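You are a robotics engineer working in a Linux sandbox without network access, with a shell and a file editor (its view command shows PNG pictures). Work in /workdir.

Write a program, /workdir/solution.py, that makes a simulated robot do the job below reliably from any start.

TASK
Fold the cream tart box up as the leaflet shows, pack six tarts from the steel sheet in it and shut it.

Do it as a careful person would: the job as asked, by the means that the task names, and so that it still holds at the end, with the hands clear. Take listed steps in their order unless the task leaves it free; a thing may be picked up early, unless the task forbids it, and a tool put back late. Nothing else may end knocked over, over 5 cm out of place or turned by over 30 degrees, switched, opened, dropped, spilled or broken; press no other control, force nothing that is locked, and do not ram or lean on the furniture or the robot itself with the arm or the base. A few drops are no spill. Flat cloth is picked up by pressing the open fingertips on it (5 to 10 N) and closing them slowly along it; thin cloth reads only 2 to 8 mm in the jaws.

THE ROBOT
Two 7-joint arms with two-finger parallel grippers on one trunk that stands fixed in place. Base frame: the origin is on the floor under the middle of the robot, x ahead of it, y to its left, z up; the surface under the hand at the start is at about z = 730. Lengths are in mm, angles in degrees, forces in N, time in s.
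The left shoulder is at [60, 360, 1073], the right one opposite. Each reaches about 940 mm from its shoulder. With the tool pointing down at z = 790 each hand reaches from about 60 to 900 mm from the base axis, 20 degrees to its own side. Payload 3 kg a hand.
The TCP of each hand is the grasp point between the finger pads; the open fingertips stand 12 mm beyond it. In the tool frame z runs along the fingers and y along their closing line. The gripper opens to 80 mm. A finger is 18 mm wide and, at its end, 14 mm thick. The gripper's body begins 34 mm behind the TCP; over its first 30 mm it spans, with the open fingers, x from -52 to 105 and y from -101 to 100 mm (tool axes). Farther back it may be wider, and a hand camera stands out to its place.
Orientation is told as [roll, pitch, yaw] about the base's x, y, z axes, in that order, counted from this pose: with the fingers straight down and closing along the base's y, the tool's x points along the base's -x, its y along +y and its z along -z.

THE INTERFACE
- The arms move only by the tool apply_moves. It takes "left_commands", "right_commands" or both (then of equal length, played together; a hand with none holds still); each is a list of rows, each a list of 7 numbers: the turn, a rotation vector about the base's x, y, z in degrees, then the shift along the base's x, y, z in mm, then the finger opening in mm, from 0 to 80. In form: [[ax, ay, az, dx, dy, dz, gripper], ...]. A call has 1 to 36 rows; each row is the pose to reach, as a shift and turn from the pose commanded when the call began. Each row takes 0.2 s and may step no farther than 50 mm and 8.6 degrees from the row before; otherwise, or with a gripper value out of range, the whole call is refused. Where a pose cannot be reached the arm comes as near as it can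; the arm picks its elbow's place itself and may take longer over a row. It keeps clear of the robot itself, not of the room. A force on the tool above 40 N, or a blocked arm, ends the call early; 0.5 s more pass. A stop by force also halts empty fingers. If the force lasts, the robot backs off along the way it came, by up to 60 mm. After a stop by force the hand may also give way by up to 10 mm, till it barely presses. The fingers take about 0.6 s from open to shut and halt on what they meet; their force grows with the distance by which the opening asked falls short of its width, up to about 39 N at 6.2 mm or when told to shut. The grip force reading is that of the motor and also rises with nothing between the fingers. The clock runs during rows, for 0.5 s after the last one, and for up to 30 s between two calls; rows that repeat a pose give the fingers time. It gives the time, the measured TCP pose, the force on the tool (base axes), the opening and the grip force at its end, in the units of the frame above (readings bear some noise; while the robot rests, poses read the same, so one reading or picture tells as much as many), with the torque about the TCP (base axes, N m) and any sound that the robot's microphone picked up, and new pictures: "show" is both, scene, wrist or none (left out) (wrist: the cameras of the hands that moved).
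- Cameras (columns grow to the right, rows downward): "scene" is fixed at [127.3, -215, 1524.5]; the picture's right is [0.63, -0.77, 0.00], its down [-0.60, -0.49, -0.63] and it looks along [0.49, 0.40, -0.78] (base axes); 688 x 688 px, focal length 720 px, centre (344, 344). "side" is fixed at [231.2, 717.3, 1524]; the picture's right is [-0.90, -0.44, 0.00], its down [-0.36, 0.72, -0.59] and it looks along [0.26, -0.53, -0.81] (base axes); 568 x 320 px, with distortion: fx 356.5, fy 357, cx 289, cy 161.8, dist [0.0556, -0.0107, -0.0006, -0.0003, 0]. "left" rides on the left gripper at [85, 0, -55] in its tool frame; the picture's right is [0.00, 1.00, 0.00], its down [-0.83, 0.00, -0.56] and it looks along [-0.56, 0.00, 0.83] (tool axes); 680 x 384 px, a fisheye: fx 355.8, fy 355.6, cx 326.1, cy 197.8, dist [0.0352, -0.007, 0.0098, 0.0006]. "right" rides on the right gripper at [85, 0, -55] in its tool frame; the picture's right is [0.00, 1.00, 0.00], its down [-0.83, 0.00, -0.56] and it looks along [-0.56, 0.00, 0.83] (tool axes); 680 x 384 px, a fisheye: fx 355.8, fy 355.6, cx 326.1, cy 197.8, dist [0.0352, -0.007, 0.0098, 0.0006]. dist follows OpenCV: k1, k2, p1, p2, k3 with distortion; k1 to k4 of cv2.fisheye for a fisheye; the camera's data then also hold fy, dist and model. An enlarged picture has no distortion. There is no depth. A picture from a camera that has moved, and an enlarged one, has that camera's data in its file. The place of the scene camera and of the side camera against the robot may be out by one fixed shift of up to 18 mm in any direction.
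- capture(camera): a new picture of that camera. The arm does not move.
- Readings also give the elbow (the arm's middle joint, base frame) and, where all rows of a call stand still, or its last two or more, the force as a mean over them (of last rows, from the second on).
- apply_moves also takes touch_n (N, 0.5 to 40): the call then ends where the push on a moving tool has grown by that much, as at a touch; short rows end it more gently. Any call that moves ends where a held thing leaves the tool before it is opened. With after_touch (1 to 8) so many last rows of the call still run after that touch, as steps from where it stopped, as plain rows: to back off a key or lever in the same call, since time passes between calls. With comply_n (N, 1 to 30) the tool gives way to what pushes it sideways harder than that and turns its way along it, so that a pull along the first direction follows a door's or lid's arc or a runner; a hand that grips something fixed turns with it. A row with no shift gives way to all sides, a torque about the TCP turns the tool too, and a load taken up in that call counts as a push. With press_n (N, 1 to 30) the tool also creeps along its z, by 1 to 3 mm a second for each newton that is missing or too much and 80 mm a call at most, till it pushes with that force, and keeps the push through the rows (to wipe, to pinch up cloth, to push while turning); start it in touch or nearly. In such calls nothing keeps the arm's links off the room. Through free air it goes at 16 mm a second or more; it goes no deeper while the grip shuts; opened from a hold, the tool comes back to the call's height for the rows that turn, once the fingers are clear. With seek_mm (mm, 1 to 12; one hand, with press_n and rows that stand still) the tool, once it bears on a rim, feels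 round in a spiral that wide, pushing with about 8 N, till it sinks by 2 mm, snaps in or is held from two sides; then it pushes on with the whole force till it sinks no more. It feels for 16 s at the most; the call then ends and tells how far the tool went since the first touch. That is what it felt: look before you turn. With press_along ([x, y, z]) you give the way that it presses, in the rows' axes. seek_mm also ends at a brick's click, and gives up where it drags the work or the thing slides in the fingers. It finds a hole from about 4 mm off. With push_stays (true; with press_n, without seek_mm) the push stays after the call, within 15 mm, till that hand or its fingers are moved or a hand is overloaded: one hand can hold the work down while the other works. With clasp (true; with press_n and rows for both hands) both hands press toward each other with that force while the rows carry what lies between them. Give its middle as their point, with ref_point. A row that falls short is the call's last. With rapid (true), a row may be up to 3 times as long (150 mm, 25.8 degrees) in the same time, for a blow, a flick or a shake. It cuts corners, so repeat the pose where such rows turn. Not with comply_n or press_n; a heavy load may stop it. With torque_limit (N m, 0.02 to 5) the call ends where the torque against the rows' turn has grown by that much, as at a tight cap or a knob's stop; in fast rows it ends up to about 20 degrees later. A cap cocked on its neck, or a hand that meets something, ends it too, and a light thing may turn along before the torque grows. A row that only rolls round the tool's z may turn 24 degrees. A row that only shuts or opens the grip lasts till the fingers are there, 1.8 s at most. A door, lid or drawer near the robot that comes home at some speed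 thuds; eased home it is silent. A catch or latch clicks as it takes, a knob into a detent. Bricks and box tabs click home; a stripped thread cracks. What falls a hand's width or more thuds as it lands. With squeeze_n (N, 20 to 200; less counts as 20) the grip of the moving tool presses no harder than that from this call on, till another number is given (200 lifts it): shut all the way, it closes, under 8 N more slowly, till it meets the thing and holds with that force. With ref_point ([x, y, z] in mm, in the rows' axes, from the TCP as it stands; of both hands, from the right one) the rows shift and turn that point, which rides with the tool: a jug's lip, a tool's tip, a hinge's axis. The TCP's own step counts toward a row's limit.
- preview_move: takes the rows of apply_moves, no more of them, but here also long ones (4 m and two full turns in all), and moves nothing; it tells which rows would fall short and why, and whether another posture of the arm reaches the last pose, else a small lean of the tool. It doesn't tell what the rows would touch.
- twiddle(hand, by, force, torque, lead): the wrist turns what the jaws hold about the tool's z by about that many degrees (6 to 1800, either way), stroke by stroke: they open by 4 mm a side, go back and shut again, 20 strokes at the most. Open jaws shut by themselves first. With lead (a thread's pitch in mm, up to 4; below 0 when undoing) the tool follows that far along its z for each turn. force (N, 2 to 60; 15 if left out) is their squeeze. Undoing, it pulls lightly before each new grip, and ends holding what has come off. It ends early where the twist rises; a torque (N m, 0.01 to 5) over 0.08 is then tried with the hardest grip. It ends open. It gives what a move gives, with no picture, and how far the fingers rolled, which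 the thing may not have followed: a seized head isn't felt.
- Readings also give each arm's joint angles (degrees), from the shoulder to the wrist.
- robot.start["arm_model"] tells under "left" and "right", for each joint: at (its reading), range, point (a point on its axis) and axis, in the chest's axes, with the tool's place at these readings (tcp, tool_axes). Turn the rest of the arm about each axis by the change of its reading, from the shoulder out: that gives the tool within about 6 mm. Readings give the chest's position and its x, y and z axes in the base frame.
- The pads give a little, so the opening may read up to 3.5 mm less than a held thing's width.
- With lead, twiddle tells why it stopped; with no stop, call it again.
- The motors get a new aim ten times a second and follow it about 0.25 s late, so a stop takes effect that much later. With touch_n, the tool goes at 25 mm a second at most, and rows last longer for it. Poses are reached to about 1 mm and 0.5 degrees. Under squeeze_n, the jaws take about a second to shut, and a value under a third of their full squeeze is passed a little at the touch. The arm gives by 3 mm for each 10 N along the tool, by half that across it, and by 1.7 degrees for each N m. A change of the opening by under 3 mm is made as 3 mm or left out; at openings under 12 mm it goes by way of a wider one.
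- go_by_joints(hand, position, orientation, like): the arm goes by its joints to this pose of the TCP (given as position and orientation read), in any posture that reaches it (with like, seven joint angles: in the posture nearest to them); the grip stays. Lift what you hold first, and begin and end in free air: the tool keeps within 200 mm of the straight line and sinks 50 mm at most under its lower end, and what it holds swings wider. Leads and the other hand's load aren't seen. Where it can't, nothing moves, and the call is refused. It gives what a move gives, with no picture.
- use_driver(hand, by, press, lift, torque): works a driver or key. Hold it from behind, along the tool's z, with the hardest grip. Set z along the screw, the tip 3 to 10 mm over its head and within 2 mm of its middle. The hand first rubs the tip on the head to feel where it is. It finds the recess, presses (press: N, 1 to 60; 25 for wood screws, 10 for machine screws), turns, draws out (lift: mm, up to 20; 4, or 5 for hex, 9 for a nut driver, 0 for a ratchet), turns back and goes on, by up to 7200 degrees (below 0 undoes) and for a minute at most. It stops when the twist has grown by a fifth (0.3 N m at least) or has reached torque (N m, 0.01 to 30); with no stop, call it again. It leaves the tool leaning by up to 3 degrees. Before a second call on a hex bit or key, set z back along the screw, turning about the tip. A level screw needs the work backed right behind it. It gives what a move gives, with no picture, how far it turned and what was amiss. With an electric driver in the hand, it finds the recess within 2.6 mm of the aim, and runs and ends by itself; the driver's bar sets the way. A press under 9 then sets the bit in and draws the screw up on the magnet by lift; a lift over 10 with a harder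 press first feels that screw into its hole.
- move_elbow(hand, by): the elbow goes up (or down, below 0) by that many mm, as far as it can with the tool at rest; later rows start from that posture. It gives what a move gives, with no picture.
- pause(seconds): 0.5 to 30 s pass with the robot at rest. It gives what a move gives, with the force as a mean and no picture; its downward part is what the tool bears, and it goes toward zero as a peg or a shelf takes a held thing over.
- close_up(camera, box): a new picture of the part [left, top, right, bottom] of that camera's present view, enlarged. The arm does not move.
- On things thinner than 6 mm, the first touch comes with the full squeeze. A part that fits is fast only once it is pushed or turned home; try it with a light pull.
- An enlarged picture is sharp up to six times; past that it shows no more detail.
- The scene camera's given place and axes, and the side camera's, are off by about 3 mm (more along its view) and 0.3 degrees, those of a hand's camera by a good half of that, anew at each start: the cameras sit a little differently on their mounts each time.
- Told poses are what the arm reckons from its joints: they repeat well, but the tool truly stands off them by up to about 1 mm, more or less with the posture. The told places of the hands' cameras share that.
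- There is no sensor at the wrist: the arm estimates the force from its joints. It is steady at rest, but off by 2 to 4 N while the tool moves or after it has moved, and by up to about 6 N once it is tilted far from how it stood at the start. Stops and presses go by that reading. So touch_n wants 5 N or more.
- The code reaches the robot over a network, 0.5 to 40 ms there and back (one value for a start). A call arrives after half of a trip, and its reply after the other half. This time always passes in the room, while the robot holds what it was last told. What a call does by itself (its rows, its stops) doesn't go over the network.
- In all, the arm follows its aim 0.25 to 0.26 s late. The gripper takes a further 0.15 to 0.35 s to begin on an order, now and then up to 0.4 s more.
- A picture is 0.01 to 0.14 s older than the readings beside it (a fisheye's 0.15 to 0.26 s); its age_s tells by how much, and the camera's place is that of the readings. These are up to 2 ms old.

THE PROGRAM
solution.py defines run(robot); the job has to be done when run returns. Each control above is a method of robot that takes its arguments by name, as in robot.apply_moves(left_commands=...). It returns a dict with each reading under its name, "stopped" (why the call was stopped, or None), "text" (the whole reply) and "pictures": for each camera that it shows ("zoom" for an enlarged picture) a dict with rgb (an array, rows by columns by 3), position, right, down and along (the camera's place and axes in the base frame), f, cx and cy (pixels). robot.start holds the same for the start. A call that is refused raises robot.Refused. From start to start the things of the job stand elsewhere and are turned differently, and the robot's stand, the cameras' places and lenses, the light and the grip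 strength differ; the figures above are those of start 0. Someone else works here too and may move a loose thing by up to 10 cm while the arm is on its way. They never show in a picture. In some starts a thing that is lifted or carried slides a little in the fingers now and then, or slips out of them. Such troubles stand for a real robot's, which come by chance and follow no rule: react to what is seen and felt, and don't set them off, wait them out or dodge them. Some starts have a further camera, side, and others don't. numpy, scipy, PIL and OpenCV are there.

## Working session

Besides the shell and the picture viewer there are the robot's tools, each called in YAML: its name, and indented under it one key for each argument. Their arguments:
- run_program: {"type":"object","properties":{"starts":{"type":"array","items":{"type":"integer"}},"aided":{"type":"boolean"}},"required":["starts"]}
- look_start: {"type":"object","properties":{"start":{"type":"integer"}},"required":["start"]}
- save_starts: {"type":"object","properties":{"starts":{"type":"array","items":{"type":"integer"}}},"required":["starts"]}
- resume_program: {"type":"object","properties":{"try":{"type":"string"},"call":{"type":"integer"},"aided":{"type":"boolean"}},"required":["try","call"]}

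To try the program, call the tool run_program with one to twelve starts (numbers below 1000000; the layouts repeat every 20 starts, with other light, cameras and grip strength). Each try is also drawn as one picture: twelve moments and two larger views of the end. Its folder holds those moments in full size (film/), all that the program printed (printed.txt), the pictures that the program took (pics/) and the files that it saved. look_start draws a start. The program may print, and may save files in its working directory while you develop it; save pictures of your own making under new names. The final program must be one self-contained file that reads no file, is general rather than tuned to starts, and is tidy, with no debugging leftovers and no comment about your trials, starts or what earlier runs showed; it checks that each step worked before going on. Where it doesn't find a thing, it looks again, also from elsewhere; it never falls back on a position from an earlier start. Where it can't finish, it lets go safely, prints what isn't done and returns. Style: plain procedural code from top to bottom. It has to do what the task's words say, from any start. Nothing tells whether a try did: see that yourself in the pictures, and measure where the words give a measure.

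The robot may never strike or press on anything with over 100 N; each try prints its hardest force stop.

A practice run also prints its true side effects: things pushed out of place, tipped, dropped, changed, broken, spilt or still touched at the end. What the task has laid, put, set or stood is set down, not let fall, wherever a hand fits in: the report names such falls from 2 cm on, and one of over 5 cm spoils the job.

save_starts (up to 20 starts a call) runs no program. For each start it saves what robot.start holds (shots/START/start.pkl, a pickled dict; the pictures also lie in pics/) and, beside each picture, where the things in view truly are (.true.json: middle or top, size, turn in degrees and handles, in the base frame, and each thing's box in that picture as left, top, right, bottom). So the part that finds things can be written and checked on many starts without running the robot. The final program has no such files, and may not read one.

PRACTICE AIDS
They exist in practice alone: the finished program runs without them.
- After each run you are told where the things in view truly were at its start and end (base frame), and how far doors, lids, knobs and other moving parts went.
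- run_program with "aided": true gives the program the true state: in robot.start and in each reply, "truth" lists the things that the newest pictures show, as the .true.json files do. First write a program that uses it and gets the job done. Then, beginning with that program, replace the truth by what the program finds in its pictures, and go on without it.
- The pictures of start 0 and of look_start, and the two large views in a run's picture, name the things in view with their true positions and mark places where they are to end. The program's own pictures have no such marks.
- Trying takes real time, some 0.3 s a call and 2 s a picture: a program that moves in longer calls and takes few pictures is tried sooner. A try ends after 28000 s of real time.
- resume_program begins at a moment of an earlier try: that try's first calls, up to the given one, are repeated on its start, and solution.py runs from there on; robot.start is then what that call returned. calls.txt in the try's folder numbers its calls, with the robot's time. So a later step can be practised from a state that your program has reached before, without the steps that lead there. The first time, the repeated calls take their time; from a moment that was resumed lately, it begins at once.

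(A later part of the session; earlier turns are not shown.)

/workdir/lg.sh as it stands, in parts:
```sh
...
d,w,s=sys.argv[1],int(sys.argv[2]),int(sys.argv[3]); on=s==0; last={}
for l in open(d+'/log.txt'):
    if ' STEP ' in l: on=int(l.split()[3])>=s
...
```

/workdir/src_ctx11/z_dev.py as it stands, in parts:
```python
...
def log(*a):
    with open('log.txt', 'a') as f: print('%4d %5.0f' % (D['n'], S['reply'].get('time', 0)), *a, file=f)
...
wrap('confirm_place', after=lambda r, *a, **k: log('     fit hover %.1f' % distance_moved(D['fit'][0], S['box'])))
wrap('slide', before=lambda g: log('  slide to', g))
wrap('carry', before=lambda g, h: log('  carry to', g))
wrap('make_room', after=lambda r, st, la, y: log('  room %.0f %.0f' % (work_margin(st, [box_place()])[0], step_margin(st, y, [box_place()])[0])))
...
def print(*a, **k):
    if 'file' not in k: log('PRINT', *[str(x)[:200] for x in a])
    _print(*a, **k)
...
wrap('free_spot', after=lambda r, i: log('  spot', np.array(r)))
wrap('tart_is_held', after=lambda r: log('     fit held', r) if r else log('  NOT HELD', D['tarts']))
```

run_program:
  starts: [40,42,43,46,47,53]
  aided: true

```text
start 40: the program ran to its end; ended at 1090 s after 607 calls; force stops 0; side effects: tart broken; picture: runs/099_start40/film.png
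truly, at the start (base frame, mm): cream tart box middle [540.0, 284.0, 731.0], turned -22.0 degrees; tart middle [479.0, 15.0, 744.0], turned 94.0 degrees; cream tart box inside top [541.0, 286.0, 733.0], turned -22.0 degrees; tart middle [557.0, -53.0, 744.0], turned 169.0 degrees; tart middle [484.0, -59.0, 744.0], turned 119.0 degrees; tart middle [630.0, -48.0, 744.0], turned -141.0 degrees; tart middle [624.0, 26.0, 744.0], turned -166.0 degrees; tart middle [552.0, 20.0, 744.0], turned 144.0 degrees; cream tart box back wall middle [577.0, 376.0, 731.0], turned to -0.0 degrees (shut 90.0, open 0.0); cream tart box right side middle [646.0, 241.0, 731.0], turned to 0.0 degrees (shut 90.0, open 0.0); basket middle [605.0, -275.0, 748.0], turned -90.0 degrees; steel sheet middle [554.0, -16.0, 734.0], turned -86.0 degrees; cream tart box right back ear middle [683.0, 332.0, 731.0], turned to 0.0 degrees (shut 90.0, open 0.0); cream tart box front wall middle [502.0, 192.0, 731.0], turned to -0.0 degrees (shut 90.0, open 0.0); cream tart box left side middle [434.0, 327.0, 731.0], turned to 0.0 degrees (shut 90.0, open 0.0); cream tart box left back ear middle [472.0, 418.0, 731.0], turned to 0.0 degrees (shut 90.0, open 0.0)
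truly, at the end (base frame, mm): cream tart box middle [552.0, 173.0, 731.0], turned 10.0 degrees; tart middle [501.0, 192.0, 743.0], turned -165.0 degrees; cream tart box inside top [551.0, 175.0, 733.0], turned 10.0 degrees; tart middle [590.0, 209.0, 741.0], turned 103.0 degrees; tart middle [547.0, 200.0, 743.0], turned 147.0 degrees; tart middle [509.0, 144.0, 743.0], turned -137.0 degrees; tart middle [556.0, 151.0, 743.0], turned 171.0 degrees; tart middle [602.0, 159.0, 743.0], turned 125.0 degrees; cream tart box wall top middle [564.0, 101.0, 777.0], turned to 80.5 degrees (shut 90.0, open 0.0); cream tart box lid middle [551.0, 180.0, 776.0], turned to 93.2 degrees (shut 90.0, open 0.0); cream tart box lid flap middle [563.0, 109.0, 757.0], turned to 86.4 degrees (shut 90.0, open 0.0); cream tart box inner wall middle [564.0, 105.0, 756.0], turned to 98.5 degrees (shut 90.0, open 0.0); cream tart box front wall middle [565.0, 98.0, 754.0], turned to 89.4 degrees (shut 90.0, open 0.0); cream tart box left front ear middle [502.0, 90.0, 754.0], turned to 89.6 degrees (shut 90.0, open 0.0); cream tart box left lid wing middle [465.0, 163.0, 759.0], turned to 90.2 degrees (shut 90.0, open 0.0); cream tart box right front ear middle [626.0, 112.0, 754.0], turned to 89.6 degrees (shut 90.0, open 0.0)
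truly, parts that move: cream tart box back wall turns from 90 (shut) to 0 (open) degrees: -0 at the start, -0.4 to 90.6 on the way, 87.2 at the end; cream tart box right side turns from 90 (shut) to 0 (open) degrees: 0 at the start, 0 to 143.2 on the way, 89.6 at the end; cream tart box right back ear turns from 90 (shut) to 0 (open) degrees: 0 at the start, -20.3 to 144.4 on the way, 89.4 at the end; cream tart box front wall turns from 90 (shut) to 0 (open) degrees: -0 at the start, -0.1 to 90.4 on the way, 89.4 at the end; cream tart box left side turns from 90 (shut) to 0 (open) degrees: 0 at the start, 0 to 140.2 on the way, 89.8 at the end; cream tart box left back ear turns from 90 (shut) to 0 (open) degrees: 0 at the start, -12 to 144.7 on the way, 89.4 at the end; cream tart box left lid wing turns from 90 (shut) to 0 (open) degrees: 0 at the start, -0.1 to 151.4 on the way, 90.2 at the end; cream tart box lid turns from 90 (shut) to 0 (open) degrees: 0 at the start, 0 to 93.2 on the way, 93.2 at the end
Trouble: the tart has slipped
Trouble: the tart has slipped
The box is folded, packed and shut.

start 42: the program ran to its end; ended at 1443 s after 766 calls; force stops 0; side effects: none; picture: runs/099_start42/film.png
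truly, at the start (base frame, mm): cream tart box middle [468.0, 257.0, 731.0], turned -9.0 degrees; tart middle [393.0, -11.0, 744.0], turned -17.0 degrees; cream tart box inside top [468.0, 259.0, 733.0], turned -9.0 degrees; tart middle [317.0, -82.0, 744.0], turned 8.0 degrees; tart middle [390.0, -85.0, 744.0], turned -42.0 degrees; tart middle [320.0, -8.0, 744.0], turned 33.0 degrees; tart middle [466.0, -15.0, 744.0], turned -67.0 degrees; tart middle [463.0, -88.0, 744.0], turned -92.0 degrees; leaflet middle [750.0, 259.0, 863.0], turned -95.0 degrees; cream tart box right back ear middle [596.0, 336.0, 731.0], turned to 0.0 degrees (shut 90.0, open 0.0); cream tart box right side middle [581.0, 239.0, 731.0], turned to 0.0 degrees (shut 90.0, open 0.0); cream tart box right lid wing middle [602.0, 434.0, 731.0], turned to 0.0 degrees (shut 90.0, open 0.0); cream tart box back wall middle [484.0, 355.0, 731.0], turned to -0.0 degrees (shut 90.0, open 0.0); cream tart box right front ear middle [565.0, 138.0, 731.0], turned to -0.0 degrees (shut 90.0, open 0.0); cream tart box lid middle [499.0, 448.0, 731.0], turned to 0.0 degrees (shut 90.0, open 0.0); cream tart box front wall middle [452.0, 159.0, 731.0], turned to -0.0 degrees (shut 90.0, open 0.0)
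truly, at the end (base frame, mm): cream tart box middle [422.0, 252.0, 731.0], turned 9.0 degrees; tart middle [371.0, 272.0, 743.0], turned 34.0 degrees; cream tart box inside top [422.0, 253.0, 733.0], turned 9.0 degrees; tart middle [417.0, 279.0, 743.0], turned -16.0 degrees; tart middle [464.0, 286.0, 743.0], turned -67.0 degrees; tart middle [378.0, 224.0, 743.0], turned 8.0 degrees; tart middle [424.0, 230.0, 743.0], turned -40.0 degrees; tart middle [472.0, 238.0, 743.0], turned -92.0 degrees; cream tart box wall top middle [434.0, 179.0, 777.0], turned to 82.4 degrees (shut 90.0, open 0.0); cream tart box lid middle [421.0, 259.0, 776.0], turned to 92.8 degrees (shut 90.0, open 0.0); cream tart box lid flap middle [432.0, 187.0, 758.0], turned to 86.7 degrees (shut 90.0, open 0.0); cream tart box inner wall middle [433.0, 183.0, 755.0], turned to 96.7 degrees (shut 90.0, open 0.0); cream tart box front wall middle [434.0, 176.0, 754.0], turned to 89.4 degrees (shut 90.0, open 0.0); cream tart box left front ear middle [371.0, 169.0, 754.0], turned to 89.6 degrees (shut 90.0, open 0.0); cream tart box left lid wing middle [336.0, 242.0, 759.0], turned to 91.9 degrees (shut 90.0, open 0.0); cream tart box right front ear middle [496.0, 189.0, 754.0], turned to 89.6 degrees (shut 90.0, open 0.0)
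truly, parts that move: cream tart box right back ear turns from 90 (shut) to 0 (open) degrees: 0 at the start, -22.3 to 146.7 on the way, 89.3 at the end; cream tart box right side turns from 90 (shut) to 0 (open) degrees: 0 at the start, 0 to 144 on the way, 89.4 at the end; cream tart box right lid wing turns from 90 (shut) to 0 (open) degrees: 0 at the start, 0 to 154.1 on the way, 91.8 at the end; cream tart box back wall turns from 90 (shut) to 0 (open) degrees: -0 at the start, -0.4 to 90.6 on the way, 87.2 at the end; cream tart box right front ear turns from 90 (shut) to 0 (open) degrees: -0 at the start, -22.3 to 141.6 on the way, 89.6 at the end; cream tart box lid turns from 90 (shut) to 0 (open) degrees: 0 at the start, 0 to 92.8 on the way, 92.8 at the end; cream tart box front wall turns from 90 (shut) to 0 (open) degrees: -0 at the start, -0 to 90.6 on the way, 89.4 at the end; cream tart box left lid wing turns from 90 (shut) to 0 (open) degrees: 0 at the start, -0.1 to 153.8 on the way, 91.9 at the end
s aim
On lifting the hands: a hand fell short of its aim
On letting go: a hand fell short of its aim
On letting go: a hand fell short of its aim
On letting go: a hand fell short of its aim
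On letting go: a hand fell short of its aim
On lifting the hands: a hand fell short of its aim
On letting go: a hand fell short of its aim
On letting go: a hand fell short of its aim
On letting go: a hand fell short of its aim
On letting go: a hand fell short of its aim
Trouble: a hand fell short of its aim
On letting go: a hand fell short of its aim
On letting go: a hand fell short of its aim
On letting go: a hand fell short of its aim
On letting go: a hand fell short of its aim
On lifting the hands: a hand fell short of its aim
On letting go: a hand fell short of its aim
On letting go: a hand fell short of its aim
On letting go: a hand fell short of its aim
On letting go: a hand fell short of its aim
On lifting the hands: a hand fell short of its aim
On letting go: a hand fell short of its aim
On letting go: a hand fell short of its aim
On letting go: a hand fell short of its aim
On letting go: a hand fell short of its aim
Trouble: a hand fell short of its aim
On letting go: a hand fell short of its aim
On letting go: a hand fell short of its aim
On letting go: a hand fell short of its aim
On letting go: a hand fell short of its aim
On lifting the hands: a hand fell short of its aim
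On letting go: a hand fell short of its aim
On letting go: a hand fell short of its aim
On letting go: a hand fell short of its aim
On letting go: a hand fell short of its aim
On lifting the hands: a hand fell short of its aim
On letting go: a hand fell short of its aim
On letting go: a hand fell short of its aim
On letting go: a hand fell short of its aim
On letting go: a hand fell short of its aim
Trouble: a hand fell short of its aim
On letting go: a hand fell short of its aim
On letting go: a hand fell short of its aim
On letting go: a hand fell short of its aim
On letting go: a hand fell short of its aim
On lifting the hands: a hand fell short of its aim
On letting go: a hand fell short of its aim
On letting go: a hand fell short of its aim
On letting go: a hand fell short of its aim
On letting go: a hand fell short of its aim
On lifting the hands: a hand fell short of its aim
On letting go: a hand fell short of its aim
On letting go: a hand fell short of its aim
On letting go: a hand fell short of its aim
On letting go: a hand fell short of its aim
The box is folded, packed and shut.

start 43: the program ran to its end; ended at 1310 s after 685 calls; force stops 0; side effects: none; picture: runs/099_start43/film.png
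truly, at the start (base frame, mm): cream tart box middle [471.0, 222.0, 731.0], turned -12.0 degrees; tart middle [473.0, -105.0, 744.0], turned -87.0 degrees; cream tart box inside top [472.0, 224.0, 733.0], turned -12.0 degrees; tart middle [327.0, -112.0, 744.0], turned 13.0 degrees; tart middle [400.0, -108.0, 744.0], turned -37.0 degrees; tart middle [323.0, -38.0, 744.0], turned 38.0 degrees; tart middle [396.0, -34.0, 744.0], turned -12.0 degrees; tart middle [469.0, -31.0, 744.0], turned -62.0 degrees; cream tart box back wall middle [491.0, 319.0, 731.0], turned to -0.0 degrees (shut 90.0, open 0.0); cream tart box left back ear middle [380.0, 342.0, 731.0], turned to 0.0 degrees (shut 90.0, open 0.0); cream tart box left side middle [359.0, 245.0, 731.0], turned to 0.0 degrees (shut 90.0, open 0.0); cream tart box lid middle [510.0, 411.0, 731.0], turned to 0.0 degrees (shut 90.0, open 0.0); cream tart box right back ear middle [603.0, 296.0, 731.0], turned to 0.0 degrees (shut 90.0, open 0.0); cream tart box right side middle [583.0, 199.0, 731.0], turned to 0.0 degrees (shut 90.0, open 0.0); cream tart box left lid wing middle [409.0, 435.0, 731.0], turned to 0.0 degrees (shut 90.0, open 0.0); cream tart box front wall middle [451.0, 125.0, 731.0], turned to -0.0 degrees (shut 90.0, open 0.0)
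truly, at the end (base frame, mm): cream tart box middle [444.0, 237.0, 731.0], turned 10.0 degrees; tart middle [394.0, 256.0, 743.0], turned -60.0 degrees; cream tart box inside top [444.0, 238.0, 733.0], turned 10.0 degrees; tart middle [439.0, 265.0, 743.0], turned -10.0 degrees; tart middle [485.0, 272.0, 743.0], turned 40.0 degrees; tart middle [400.0, 208.0, 743.0], turned -85.0 degrees; tart middle [447.0, 215.0, 743.0], turned -35.0 degrees; tart middle [492.0, 225.0, 743.0], turned 15.0 degrees; cream tart box wall top middle [457.0, 164.0, 777.0], turned to 85.5 degrees (shut 90.0, open 0.0); cream tart box lid middle [443.0, 244.0, 776.0], turned to 93.2 degrees (shut 90.0, open 0.0); cream tart box lid flap middle [455.0, 173.0, 757.0], turned to 86.4 degrees (shut 90.0, open 0.0); cream tart box inner wall middle [456.0, 168.0, 755.0], turned to 93.6 degrees (shut 90.0, open 0.0); cream tart box front wall middle [457.0, 161.0, 754.0], turned to 89.4 degrees (shut 90.0, open 0.0); cream tart box left front ear middle [395.0, 154.0, 754.0], turned to 89.6 degrees (shut 90.0, open 0.0); cream tart box left lid wing middle [358.0, 226.0, 759.0], turned to 92.3 degrees (shut 90.0, open 0.0); cream tart box right front ear middle [519.0, 175.0, 754.0], turned to 89.6 degrees (shut 90.0, open 0.0)
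truly, parts that move: cream tart box back wall turns from 90 (shut) to 0 (open) degrees: -0 at the start, -0.4 to 90.6 on the way, 87.2 at the end; cream tart box left back ear turns from 90 (shut) to 0 (open) degrees: 0 at the start, -17.3 to 147.3 on the way, 89.4 at the end; cream tart box left side turns from 90 (shut) to 0 (open) degrees: 0 at the start, 0 to 142.1 on the way, 89.8 at the end; cream tart box lid turns from 90 (shut) to 0 (open) degrees: 0 at the start, 0 to 93.2 on the way, 93.2 at the end; cream tart box right back ear turns from 90 (shut) to 0 (open) degrees: 0 at the start, -17.4 to 147.9 on the way, 89.3 at the end; cream tart box right side turns from 90 (shut) to 0 (open) degrees: 0 at the start, 0 to 142.2 on the way, 89.4 at the end; cream tart box left lid wing turns from 90 (shut) to 0 (open) degrees: 0 at the start, -0.1 to 154.4 on the way, 92.3 at the end; cream tart box front wall turns from 90 (shut) to 0 (open) degrees: -0 at the start, -0 to 90.8 on the way, 89.4 at the end
Trouble: stopped in row 4 (right hand): the held thing left the tool; the commanded pose is now the measured one
Trouble: a hand fell short of its aim
On letting go: a hand fell short of its aim
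Trouble: a hand fell short of its aim
On letting go: a hand fell short of its aim
Trouble: a hand fell short of its aim
On letting go: a hand fell short of its aim
Trouble: a hand fell short of its aim
On letting go: a hand fell short of its aim
Trouble: a hand fell short of its aim
On letting go: a hand fell short of its aim
The box is folded, packed and shut.

start 46: the program ran to its end; ended at 989 s after 535 calls; force stops 0; side effects: none; picture: runs/099_start46/film.png
truly, at the start (base frame, mm): cream tart box middle [495.0, 252.0, 731.0], turned 2.0 degrees; tart middle [569.0, -103.0, 744.0], turned -48.0 degrees; cream tart box inside top [495.0, 253.0, 733.0], turned 2.0 degrees; tart middle [506.0, -19.0, 744.0], turned 27.0 degrees; tart middle [579.0, -29.0, 744.0], turned -23.0 degrees; tart middle [651.0, -39.0, 744.0], turned -73.0 degrees; tart middle [496.0, -93.0, 744.0], turned 2.0 degrees; tart middle [641.0, -113.0, 744.0], turned -98.0 degrees; cream tart box back wall middle [491.0, 351.0, 731.0], turned to -0.0 degrees (shut 90.0, open 0.0); cream tart box front wall middle [498.0, 152.0, 731.0], turned to -0.0 degrees (shut 90.0, open 0.0); cream tart box left side middle [380.0, 247.0, 731.0], turned to 0.0 degrees (shut 90.0, open 0.0); cream tart box right side middle [609.0, 256.0, 731.0], turned to 0.0 degrees (shut 90.0, open 0.0); cream tart box wall top middle [499.0, 126.0, 731.0], turned to -0.0 degrees (shut 90.0, open 0.0); cream tart box left back ear middle [377.0, 346.0, 731.0], turned to 0.0 degrees (shut 90.0, open 0.0); cream tart box right back ear middle [605.0, 354.0, 731.0], turned to 0.0 degrees (shut 90.0, open 0.0); cream tart box left front ear middle [384.0, 146.0, 731.0], turned to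 -0.0 degrees (shut 90.0, open 0.0)
truly, at the end (base frame, mm): cream tart box middle [430.0, 247.0, 731.0], turned 4.0 degrees; tart middle [380.0, 271.0, 743.0], turned 24.0 degrees; cream tart box inside top [430.0, 249.0, 733.0], turned 4.0 degrees; tart middle [427.0, 275.0, 743.0], turned -26.0 degrees; tart middle [474.0, 278.0, 743.0], turned -76.0 degrees; tart middle [384.0, 222.0, 743.0], turned 0.0 degrees; tart middle [430.0, 226.0, 743.0], turned -51.0 degrees; tart middle [477.0, 229.0, 743.0], turned -101.0 degrees; cream tart box wall top middle [436.0, 174.0, 777.0], turned to 85.4 degrees (shut 90.0, open 0.0); cream tart box lid middle [430.0, 254.0, 776.0], turned to 92.9 degrees (shut 90.0, open 0.0); cream tart box lid flap middle [435.0, 182.0, 758.0], turned to 86.6 degrees (shut 90.0, open 0.0); cream tart box inner wall middle [435.0, 178.0, 755.0], turned to 93.7 degrees (shut 90.0, open 0.0); cream tart box front wall middle [436.0, 171.0, 754.0], turned to 89.4 degrees (shut 90.0, open 0.0); cream tart box left front ear middle [373.0, 169.0, 754.0], turned to 89.6 degrees (shut 90.0, open 0.0); cream tart box right front ear middle [499.0, 179.0, 754.0], turned to 89.6 degrees (shut 90.0, open 0.0); cream tart box left lid wing middle [343.0, 245.0, 759.0], turned to 90.9 degrees (shut 90.0, open 0.0)
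truly, parts that move: cream tart box back wall turns from 90 (shut) to 0 (open) degrees: -0 at the start, -0.1 to 90.6 on the way, 87.2 at the end; cream tart box front wall turns from 90 (shut) to 0 (open) degrees: -0 at the start, -0.1 to 90.6 on the way, 89.4 at the end; cream tart box left side turns from 90 (shut) to 0 (open) degrees: 0 at the start, 0 to 140.6 on the way, 89.8 at the end; cream tart box right side turns from 90 (shut) to 0 (open) degrees: 0 at the start, 0 to 143.5 on the way, 89.4 at the end; cream tart box wall top turns from 90 (shut) to 0 (open) degrees: -0 at the start, -0.1 to 97.4 on the way, 85.4 at the end; cream tart box left back ear turns from 90 (shut) to 0 (open) degrees: 0 at the start, -12.9 to 149.2 on the way, 89.4 at the end; cream tart box right back ear turns from 90 (shut) to 0 (open) degrees: 0 at the start, -21 to 145.9 on the way, 89.3 at the end; cream tart box left front ear turns from 90 (shut) to 0 (open) degrees: -0 at the start, -12.9 to 143.8 on the way, 89.6 at the end
The box is folded, packed and shut.

start 47: the program ran to its end; ended at 455 s after 208 calls; force stops 0; side effects: none; picture: runs/099_start47/film.png
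truly, at the start (base frame, mm): cream tart box middle [440.0, 117.0, 731.0], turned 17.0 degrees; tart middle [381.0, -206.0, 744.0], turned 127.0 degrees; cream tart box inside top [439.0, 118.0, 733.0], turned 17.0 degrees; tart middle [508.0, -104.0, 744.0], turned -158.0 degrees; tart middle [366.0, -134.0, 744.0], turned 102.0 degrees; tart middle [452.0, -192.0, 744.0], turned 177.0 degrees; tart middle [437.0, -119.0, 744.0], turned 152.0 degrees; tart middle [524.0, -177.0, 744.0], turned -133.0 degrees; cream tart box right side middle [549.0, 150.0, 731.0], turned to 0.0 degrees (shut 90.0, open 0.0); steel sheet middle [445.0, -155.0, 734.0], turned -78.0 degrees; cream tart box right back ear middle [521.0, 244.0, 731.0], turned to 0.0 degrees (shut 90.0, open 0.0); basket middle [505.0, -425.0, 748.0], turned -90.0 degrees; cream tart box right front ear middle [578.0, 52.0, 731.0], turned to -0.0 degrees (shut 90.0, open 0.0); cream tart box back wall middle [411.0, 212.0, 731.0], turned to -0.0 degrees (shut 90.0, open 0.0); cream tart box right lid wing middle [483.0, 335.0, 731.0], turned to 0.0 degrees (shut 90.0, open 0.0); cream tart box front wall middle [468.0, 22.0, 731.0], turned to -0.0 degrees (shut 90.0, open 0.0)
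truly, at the end (base frame, mm): cream tart box middle [399.0, 213.0, 731.0], turned 25.0 degrees; tart middle [381.0, -206.0, 744.0], turned 127.0 degrees; cream tart box inside top [398.0, 215.0, 733.0], turned 25.0 degrees; tart middle [508.0, -104.0, 744.0], turned -158.0 degrees; tart middle [366.0, -134.0, 744.0], turned 102.0 degrees; tart middle [452.0, -192.0, 744.0], turned 177.0 degrees; tart middle [437.0, -119.0, 744.0], turned 152.0 degrees; tart middle [524.0, -177.0, 744.0], turned -133.0 degrees; cream tart box inner wall middle [437.0, 133.0, 788.0], turned to 30.6 degrees (shut 90.0, open 0.0); cream tart box wall top middle [444.0, 118.0, 769.0], turned to 54.7 degrees (shut 90.0, open 0.0); cream tart box left front ear middle [372.0, 117.0, 756.0], turned to 84.2 degrees (shut 90.0, open 0.0); cream tart box left side middle [314.0, 174.0, 754.0], turned to 85.3 degrees (shut 90.0, open 0.0); cream tart box front wall middle [438.0, 130.0, 749.0], turned to 49.0 degrees (shut 90.0, open 0.0); cream tart box right front ear middle [491.0, 171.0, 756.0], turned to 82.9 degrees (shut 90.0, open 0.0); cream tart box right back ear middle [429.0, 311.0, 756.0], turned to 84.8 degrees (shut 90.0, open 0.0); cream tart box right lid wing middle [411.0, 435.0, 732.0], turned to 0.3 degrees (shut 90.0, open 0.0)
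truly, parts that move: cream tart box right side turns from 90 (shut) to 0 (open) degrees: 0 at the start, 0 to 142.6 on the way, 85.2 at the end; cream tart box right back ear turns from 90 (shut) to 0 (open) degrees: 0 at the start, -18.6 to 143.7 on the way, 84.8 at the end; cream tart box right front ear turns from 90 (shut) to 0 (open) degrees: -0 at the start, -18.6 to 134.4 on the way, 82.9 at the end; cream tart box back wall turns from 90 (shut) to 0 (open) degrees: -0 at the start, -0.1 to 0.1 on the way, 0 at the end; cream tart box right lid wing turns from 90 (shut) to 0 (open) degrees: 0 at the start, 0 to 0.3 on the way, 0.3 at the end; cream tart box front wall turns from 90 (shut) to 0 (open) degrees: -0 at the start, -0 to 91 on the way, 49 at the end; cream tart box inner wall turns from 90 (shut) to 0 (open) degrees: 0 at the start, 0 to 60.7 on the way, 30.6 at the end; cream tart box lid flap turns from 90 (shut) to 0 (open) degrees: 0 at the start, 0 to 0.1 on the way, 0.1 at the end
Trouble: stopped in row 4 (right hand): the held thing left the tool; the commanded pose is now the measured one
On letting go: a hand fell short of its aim
Not done: the box cannot be made out

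start 53: the program ran to its end; ended at 928 s after 517 calls; force stops 0; side effects: none; picture: runs/099_start53/film.png
truly, at the start (base frame, mm): cream tart box middle [538.0, 154.0, 731.0], turned 34.0 degrees; tart middle [364.0, -165.0, 744.0], turned 94.0 degrees; cream tart box inside top [537.0, 155.0, 733.0], turned 34.0 degrees; tart middle [432.0, -192.0, 744.0], turned 144.0 degrees; tart middle [391.0, -96.0, 744.0], turned 69.0 degrees; tart middle [500.0, -218.0, 744.0], turned -166.0 degrees; tart middle [527.0, -149.0, 744.0], turned 169.0 degrees; tart middle [459.0, -123.0, 744.0], turned 119.0 degrees; cream tart box back wall middle [482.0, 236.0, 731.0], turned to -0.0 degrees (shut 90.0, open 0.0); cream tart box right side middle [632.0, 218.0, 731.0], turned to 0.0 degrees (shut 90.0, open 0.0); cream tart box right back ear middle [576.0, 299.0, 731.0], turned to 0.0 degrees (shut 90.0, open 0.0); cream tart box left side middle [444.0, 89.0, 731.0], turned to 0.0 degrees (shut 90.0, open 0.0); cream tart box left back ear middle [388.0, 171.0, 731.0], turned to 0.0 degrees (shut 90.0, open 0.0); cream tart box lid middle [429.0, 313.0, 731.0], turned to 0.0 degrees (shut 90.0, open 0.0); cream tart box front wall middle [594.0, 72.0, 731.0], turned to -0.0 degrees (shut 90.0, open 0.0); cream tart box wall top middle [609.0, 50.0, 731.0], turned to -0.0 degrees (shut 90.0, open 0.0)
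truly, at the end (base frame, mm): cream tart box middle [541.0, 123.0, 731.0], turned 11.0 degrees; tart middle [492.0, 142.0, 743.0], turned 73.0 degrees; cream tart box inside top [540.0, 124.0, 733.0], turned 11.0 degrees; tart middle [535.0, 151.0, 743.0], turned 123.0 degrees; tart middle [581.0, 159.0, 743.0], turned 172.0 degrees; tart middle [498.0, 93.0, 743.0], turned 97.0 degrees; tart middle [544.0, 103.0, 743.0], turned 147.0 degrees; tart middle [591.0, 111.0, 743.0], turned -163.0 degrees; cream tart box wall top middle [555.0, 51.0, 777.0], turned to 86.5 degrees (shut 90.0, open 0.0); cream tart box lid middle [539.0, 130.0, 776.0], turned to 93.1 degrees (shut 90.0, open 0.0); cream tart box lid flap middle [553.0, 59.0, 757.0], turned to 86.4 degrees (shut 90.0, open 0.0); cream tart box inner wall middle [554.0, 54.0, 755.0], turned to 92.6 degrees (shut 90.0, open 0.0); cream tart box front wall middle [555.0, 47.0, 754.0], turned to 89.4 degrees (shut 90.0, open 0.0); cream tart box left front ear middle [493.0, 39.0, 754.0], turned to 89.6 degrees (shut 90.0, open 0.0); cream tart box left lid wing middle [455.0, 111.0, 759.0], turned to 91.2 degrees (shut 90.0, open 0.0); cream tart box right front ear middle [617.0, 63.0, 754.0], turned to 89.6 degrees (shut 90.0, open 0.0)
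truly, parts that move: cream tart box back wall turns from 90 (shut) to 0 (open) degrees: -0 at the start, -0.5 to 90.6 on the way, 87.2 at the end; cream tart box right side turns from 90 (shut) to 0 (open) degrees: 0 at the start, 0 to 141.1 on the way, 89.4 at the end; cream tart box right back ear turns from 90 (shut) to 0 (open) degrees: 0 at the start, -13.9 to 148.9 on the way, 89.3 at the end; cream tart box left side turns from 90 (shut) to 0 (open) degrees: 0 at the start, 0 to 141.5 on the way, 89.8 at the end; cream tart box left back ear turns from 90 (shut) to 0 (open) degrees: 0 at the start, -14.8 to 144.2 on the way, 89.4 at the end; cream tart box lid turns from 90 (shut) to 0 (open) degrees: 0 at the start, 0 to 93.1 on the way, 93.1 at the end; cream tart box front wall turns from 90 (shut) to 0 (open) degrees: -0 at the start, -0 to 90.6 on the way, 89.4 at the end; cream tart box wall top turns from 90 (shut) to 0 (open) degrees: -0 at the start, -0 to 97.3 on the way, 86.5 at the end
Trouble: a hand fell short of its aim
On letting go: a hand fell short of its aim
The box is folded, packed and shut.
```

```bash
cd /workdir; cat > sm.sh <<'E'
#!/bin/bash
# sm.sh RUN: troubles and counts per step
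for d in runs/$1*; do python3 - $d <<'PY'
import sys,re
d=sys.argv[1]; out=[]; cur=None
for l in open(d+'/log.txt'):
    w=l.split()
    if ' STEP ' in l: cur=[w[3],w[0],0,[]]; out.append(cur)
    elif cur is None: continue
    elif ' located ' in l: cur[2]+=1
    elif ' slide to' in l or ' carry to' in l: cur[2]-=1; cur[3].append('mv')
    elif 'PRINT' in l: cur[3].append(w[0]+':'+re.sub(r'stopped in row \d+ |the force on the tool passed its limit at| \(the readings.*|; the comm.*|Trouble: ','',l.split('PRINT ')[1].strip())[:60])
    elif 'would meet' in l: cur[3].append(w[0]+':guard')
    elif 'thud' in l: cur[3].append(w[0]+':thud')
    elif 'NOT HELD' in l: cur[3].append(w[0]+':notheld')
print(d[5:],' '.join('[%s@%s%s %s]'%(s,c,' x%d'%n if n>1 else '',', '.join(t)) for s,c,n,t in out if t or (n>1 and s!='12') or n>7))
PY
done
E
chmod +x sm.sh; ./sm.sh 099
```

```text
099_start40 [1@9 mv, mv] [2@62 mv] [3@97 mv] [5@141 mv] [6@168 mv] [7@194 x2 mv, mv] [8@258 mv] [10@311 mv] [12@365 x9 386:notheld, 387:notheld, 387:the tart has slipped, 551:notheld, 552:notheld, 552:the tart has slipped] [13@585 607:The box is folded, packed and shut.]
099_start42 [1@9 mv, mv] [2@57 mv] [3@93 mv, 117:guard] [5@138 mv] [6@166 mv] [7@194 x2 mv] [8@248 mv] [9@282 x6 301:guard, 301:a hand fell short of its aim, 302:guard, 302:On letting go: a hand fell short of its aim, 329:guard, 329:a hand fell short of its aim, 330:guard, 330:On letting go: a hand fell short of its aim, 331:guard, 331:On letting go: a hand fell short of its aim, 332:guard, 332:On letting go: a hand fell short of its aim, 333:guard, 333:On letting go: a hand fell short of its aim, 334:guard, 334:On lifting the hands: a hand fell short of its aim, 335:guard, 335:On letting go: a hand fell short of its aim, 336:guard, 336:On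 letting go: a hand fell short of its aim, 337:guard, 337:On letting go: a hand fell short of its aim, 338:guard, 338:On letting go: a hand fell short of its aim, 339:guard, 339:On lifting the hands: a hand fell short of its aim, 340:guard, 340:On letting go: a hand fell short of its aim, 341:guard, 341:On letting go: a hand fell short of its aim, 342:guard, 342:On letting go: a hand fell short of its aim, 343:guard, 343:On letting go: a hand fell short of its aim, 374:guard, 374:a hand fell short of its aim, 375:guard, 375:On letting go: a hand fell short of its aim, 376:guard, 376:On letting go: a hand fell short of its aim, 377:guard, 377:On letting go: a hand fell short of its aim, 378:guard, 378:On letting go: a hand fell short of its aim, 379:guard, 379:On lifting the hands: a hand fell short of its aim, 380:guard, 380:On letting go: a hand fell short of its aim, 381:guard, 381:On letting go: a hand fell short of its aim, 382:guard, 382:On letting go: a hand fell short of its aim, 383:guard, 383:On letting go: a hand fell short of its aim, 384:guard, 384:On lifting the hands: a hand fell short of its aim, 385:guard, 385:On letting go: a hand fell short of its aim, 386:guard, 386:On letting go: a hand fell short of its aim, 387:guard, 387:On letting go: a hand fell short of its aim, 388:guard, 388:On letting go: a hand fell short of its aim, 418:guard, 418:a hand fell short of its aim, 419:guard, 419:On letting go: a hand fell short of its aim, 420:guard, 420:On letting go: a hand fell short of its aim, 421:guard, 421:On letting go: a hand fell short of its aim, 422:guard, 422:On letting go: a hand fell short of its aim, 423:guard, 423:On lifting the hands: a hand fell short of its aim, 424:guard, 424:On letting go: a hand fell short of its aim, 425:guard, 425:On letting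 go: a hand fell short of its aim, 426:guard, 426:On letting go: a hand fell short of its aim, 427:guard, 427:On letting go: a hand fell short of its aim, 428:guard, 428:On lifting the hands: a hand fell short of its aim, 429:guard, 429:On letting go: a hand fell short of its aim, 430:guard, 430:On letting go: a hand fell short of its aim, 431:guard, 431:On letting go: a hand fell short of its aim, 432:guard, 432:On letting go: a hand fell short of its aim, 462:guard, 462:a hand fell short of its aim, 463:guard, 463:On letting go: a hand fell short of its aim, 464:guard, 464:On letting go: a hand fell short of its aim, 465:guard, 465:On letting go: a hand fell short of its aim, 466:guard, 466:On letting go: a hand fell short of its aim, 467:guard, 467:On lifting the hands: a hand fell short of its aim, 468:guard, 468:On letting go: a hand fell short of its aim, 469:guard, 469:On letting go: a hand fell short of its aim, 470:guard, 470:On letting go: a hand fell short of its aim, 471:guard, 471:On letting go: a hand fell short of its aim, 472:guard, 472:On lifting the hands: a hand fell short of its aim, 473:guard, 473:On letting go: a hand fell short of its aim, 474:guard, 474:On letting go: a hand fell short of its aim, 475:guard, 475:On letting go: a hand fell short of its aim, 476:guard, 476:On letting go: a hand fell short of its aim, 507:guard] [10@511 mv] [13@736 759:The box is folded, packed and shut.]
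099_start43 [1@9 mv] [2@48 mv] [3@85 mv] [5@132 mv] [6@159 mv] [7@186 x2 mv, 218:(right hand): the held thing left the tool] [8@235 mv] [9@270 x6 290:guard, 290:a hand fell short of its aim, 291:guard, 291:On letting go: a hand fell short of its aim, 318:guard, 318:a hand fell short of its aim, 319:guard, 319:On letting go: a hand fell short of its aim, 346:guard, 346:a hand fell short of its aim, 347:guard, 347:On letting go: a hand fell short of its aim, 374:guard, 374:a hand fell short of its aim, 375:guard, 375:On letting go: a hand fell short of its aim, 402:guard, 402:a hand fell short of its aim, 403:guard, 403:On letting go: a hand fell short of its aim, 430:guard] [10@434 mv] [13@656 679:The box is folded, packed and shut.]
099_start46 [1@10 mv] [3@69 81:guard] [6@118 mv] [7@146 x3 ] [8@221 mv] [10@281 mv] [13@512 535:The box is folded, packed and shut.]
099_start47 [1@10 x2 mv] [5@130 mv] [7@175 192:(right hand): the held thing left the tool, 194:guard, 194:On letting go: a hand fell short of its aim, 208:Not done: the box cannot be made out]
099_start53 [2@36 mv] [3@75 mv] [5@121 mv] [7@167 x2 192:guard, 192:a hand fell short of its aim, 194:guard, 194:On letting go: a hand fell short of its aim] [8@208 mv] [10@265 mv] [13@495 517:The box is folded, packed and shut.]
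```

```bash
cd /workdir && wc -l src/*.py && cat src/a_motion.py
```

```text
  245 src/a_motion.py
  335 src/b_vision.py
  144 src/c_plan.py
  242 src/d_look.py
  250 src/e_fold.py
  196 src/f_pack.py
  122 src/g_run.py
   34 src/t_guard.py
   62 src/t_guard2.py
   23 src/t_survey.py
    7 src/t_x.py
   94 src/z_dev.py
 1754 total
"""Fold the cream tart box as the leaflet shows, pack six tarts in it and shut it.

The hand cameras track a hinged model of the box by its outline against the blue mat. Each crease
is over-bent and held, because card springs back, while the other hand pins the box down.

Box frame: the origin is on the table under the middle of the base, y points to the lid, z up.
A hand pose is (TCP, tool axes as columns, finger opening). Lengths are in mm, angles in degrees.
"""
import cv2
import numpy as np
from scipy.optimize import least_squares
from scipy.sparse import csr_matrix
from scipy.sparse.csgraph import dijkstra
from scipy.spatial.transform import Rotation

X, Y, Z = np.eye(3)
HANDS = ('left', 'right')
OTHER = {'left': 'right', 'right': 'left'}
SIDE = {'left': 1, 'right': -1}
TOOL_DOWN = np.diag([-1.0, 1.0, -1.0])
TABLE = 730.0
CARD = 2.9
TIP = (0, 0, 12)
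TIP_FRONT = (-9, 0, 12)
TIP_BACK = (9, 0, 12)
WRIST = (0, 0, -207)

S = {}


class Trouble(Exception):
    """A step did not go as planned and may be tried again."""


class Unfinished(Exception):
    """The job cannot be finished."""


# ---------------------------------------------------------------- geometry

def unit(v):
    return np.asarray(v, float) / np.linalg.norm(v)


def rot(axis, degrees):
    return cv2.Rodrigues(unit(axis) * np.radians(degrees))[0]


def sin(degrees):
    return np.sin(np.radians(degrees))


def cos(degrees):
    return np.cos(np.radians(degrees))


def wrapped(degrees):
    return (degrees + 180) % 360 - 180


def leaning(camera_side, lean=0):
    """Tool axes with the fingers down, the camera on the given side and the hand leaning to it."""
    side = unit(camera_side)
    z = -side * sin(lean) - Z * cos(lean)
    x = side * cos(lean) - Z * sin(lean)
    return np.stack([x, np.cross(z, x), z], 1)


def to_world(points, box=None):
    box = box or S['box']
    return np.asarray(points, float) @ rot(Z, box['yaw']).T + [box['x'], box['y'], TABLE]


def to_box(points, box=None):
    box = box or S['box']
    return (np.asarray(points, float) - [box['x'], box['y'], TABLE]) @ rot(Z, box['yaw'])


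def at(place, axes, opening, point=TIP):
    """The hand pose that puts a point of the tool on a place."""
    return np.asarray(place, float) - axes @ np.asarray(point, float), axes, opening


def raised(pose, by):
    return pose[0] + Z * by, pose[1], pose[2]


def opened(pose, opening):
    return pose[0], pose[1], opening


def world(pose, box=None):
    """A hand pose of the box frame in the base frame."""
    box = box or S['box']
    return to_world(pose[0], box), rot(Z, box['yaw']) @ pose[1], pose[2]


def above(x, y, height, yaw, opening=80):
    """A pose in the base frame with the fingers down and their tips at a height over the table."""
    return np.array([x, y, TABLE + height + TIP[2]]), rot(Z, yaw) @ TOOL_DOWN, opening


# ---------------------------------------------------------------- moving the arms

def reading(hand, name):
    return np.array(S['reply'][hand + '_' + name], float)


def measured(hand):
    turn = Rotation.from_euler('xyz', reading(hand, 'orientation'), degrees=True).as_matrix()
    return reading(hand, 'position'), turn @ TOOL_DOWN


def tip_height(hand):
    position, axes = measured(hand)
    return (position + axes @ TIP)[2] - TABLE


def box_force(hand):
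    return reading(hand, 'contact_force') @ rot(Z, S['box']['yaw'])


def sync(*hands):
    """Count further rows from where the hands are measured to be."""
    for hand in hands:
        S['aim'][hand] = measured(hand) + (S['aim'][hand][2],)


def rows_through(ways, mm, degrees):
    """Rows in small steps through each hand's poses, with the hands passing their poses together."""
    rows = {hand: [S['aim'][hand]] for hand in ways}
    for index in range(max(len(poses) for poses in ways.values())):
        legs = {hand: (rows[hand][-1], poses[min(index, len(poses) - 1)]) for hand, poses in ways.items()}
        turns = {hand: Rotation.from_matrix(b[1] @ a[1].T).as_rotvec() for hand, (a, b) in legs.items()}
        steps = max(max(np.linalg.norm(b[0] - a[0]) / mm, np.degrees(np.linalg.norm(turns[hand])) / degrees)
                    for hand, (a, b) in legs.items())
        count = max(1, int(np.ceil(steps - 1e-6)))
        for hand, (a, b) in legs.items():
            rows[hand] += [(a[0] + (b[0] - a[0]) * t, Rotation.from_rotvec(turns[hand] * t).as_matrix() @ a[1],
                            a[2] + (b[2] - a[2]) * t) for t in np.arange(1, count + 1) / count]
    return {hand: poses[1:] for hand, poses in rows.items()}


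def move_both(ways, mm=40, degrees=8, **options):
    """Move each given hand through its poses. Raises Trouble where the robot stops or falls short."""
    rows = rows_through(ways, mm, degrees)
    for first in range(0, max(len(poses) for poses in rows.values()), 36):
        commands = {}
        for hand in rows:
            origin, axes, _ = S['aim'][hand]
            commands[hand + '_commands'] = [
                np.r_[Rotation.from_matrix(a @ axes.T).as_rotvec(degrees=True), p - origin, np.clip(g, 0, 80)].tolist()
                for p, a, g in rows[hand][first:first + 36]]
            S['aim'][hand] = rows[hand][first:first + 36][-1]
        reply = S['reply'] = S['robot'].apply_moves(**commands, **options)
        S['clicks'] += sum(line.count('click') for line in reply['text'].splitlines() if line.startswith('heard'))
        short = any(np.linalg.norm(measured(hand)[0] - S['aim'][hand][0]) > 20 for hand in rows)
        if reply['stopped'] or short:
            sync(*HANDS)
            raise Trouble(reply['stopped'] or 'a hand fell short of its aim')


def move(hand, poses, **options):
    move_both({hand: poses}, **options)


def work(hand, poses, **options):
    """Move a hand through poses of the box frame."""
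    move(hand, [world(pose) for pose in poses], **options)


def pause(seconds):
    S['reply'] = S['robot'].pause(seconds=seconds)


def bearing_of(hand, position):
    x, y, _ = position - S['shoulder'][hand]
    return np.degrees(np.arctan2(y, x))


def yaw_of(hand, pose):
    """The hand's turn about the vertical, counted within the range of its wrist."""
    middle = bearing_of(hand, pose[0]) - 45 * SIDE[hand]
    return middle + wrapped(np.degrees(np.arctan2(-pose[1][1, 0], -pose[1][0, 0])) - middle)


def arm_at(hand, joints):
    """The TCP, the tool axes, the elbow and the forearm's swing at these joint angles.

    The swing tells how far the forearm stands round the hand, outward from the side that faces the shoulder.
    """
    model = S['arms'][hand]
    points = np.array(list(model['point']) + [model['tcp']], float)
    axes = np.array(model['axis'], float)
    tool = np.array(model['tool_axes'], float).T
    for i in range(7):
        turn = rot(axes[i], joints[i] - model['at'][i])
        points[i + 1:] = (points[i + 1:] - points[i]) @ turn.T + points[i]
        axes[i + 1:] = axes[i + 1:] @ turn.T
        tool = turn @ tool
    shoulder, forearm = (points[[0, 5]] - points[7] - tool @ WRIST) @ [1, 1j, 0]
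    return points[7] + S['chest'], tool, points[3] + S['chest'], SIDE[hand] * np.angle(shoulder / forearm, deg=True)


def forearm_swing(hand):
    return arm_at(hand, reading(hand, 'joint angles'))[3]


def set_posture(hand, swing=0):
    """High over the table, give the arm a plain posture with this swing, as far as the wall lets it."""
    if abs(forearm_swing(hand) - swing) < 6 and abs(reading(hand, 'joint angles')[2]) < 25:
        return
    position, axes, opening = S['aim'][hand]
    low, high = np.array(S['arms'][hand]['range'], float).T
    bearing = bearing_of(hand, position)
    guess = [-SIDE[hand] * bearing, 25, 0, 120, 0, 40, SIDE[hand] * (yaw_of(hand, S['aim'][hand]) - bearing)]

    def misfit(joints):
        tcp, tool, elbow, now = arm_at(hand, joints)
        return np.r_[3 * (tcp - position), 900 * Rotation.from_matrix(tool @ axes.T).as_rotvec(), now - swing,
                     max(0, elbow[1] + 175 - S.get('wall', 650)), 0.03 * joints[2]]

    joints = least_squares(misfit, np.clip(guess, low + 1, high - 1), bounds=(low, high), xtol=1e-4).x
    orientation = Rotation.from_matrix(axes @ TOOL_DOWN).as_euler('xyz', degrees=True)
    try:
        S['reply'] = S['robot'].go_by_joints(hand=hand, position=position.tolist(),
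                                             orientation=orientation.tolist(), like=joints.tolist())
    except S['robot'].Refused:
        return
    sync(hand)


def route(hand, goal, height):
    """Up to a height, across with the wrist turning inside its range, and down to the goal."""
    start = S['aim'][hand]
    up, down = (raised(pose, max(0, TABLE + height + TIP[2] - pose[0][2])) for pose in (start, goal))
    first, last = yaw_of(hand, start), yaw_of(hand, goal)
    across = [(up[0] + (down[0] - up[0]) * t, rot(Z, first + (last - first) * t) @ TOOL_DOWN, goal[2]) for t in (1 / 3, 2 / 3)]
    return [up, *across, down, goal, goal, goal]


def go(goals, height=90):
    """Bring hands to their goals through free air, with the fingertips at least this high on the way."""
    move_both({hand: route(hand, goal, height) for hand, goal in goals.items()})
    sync(*goals)
```

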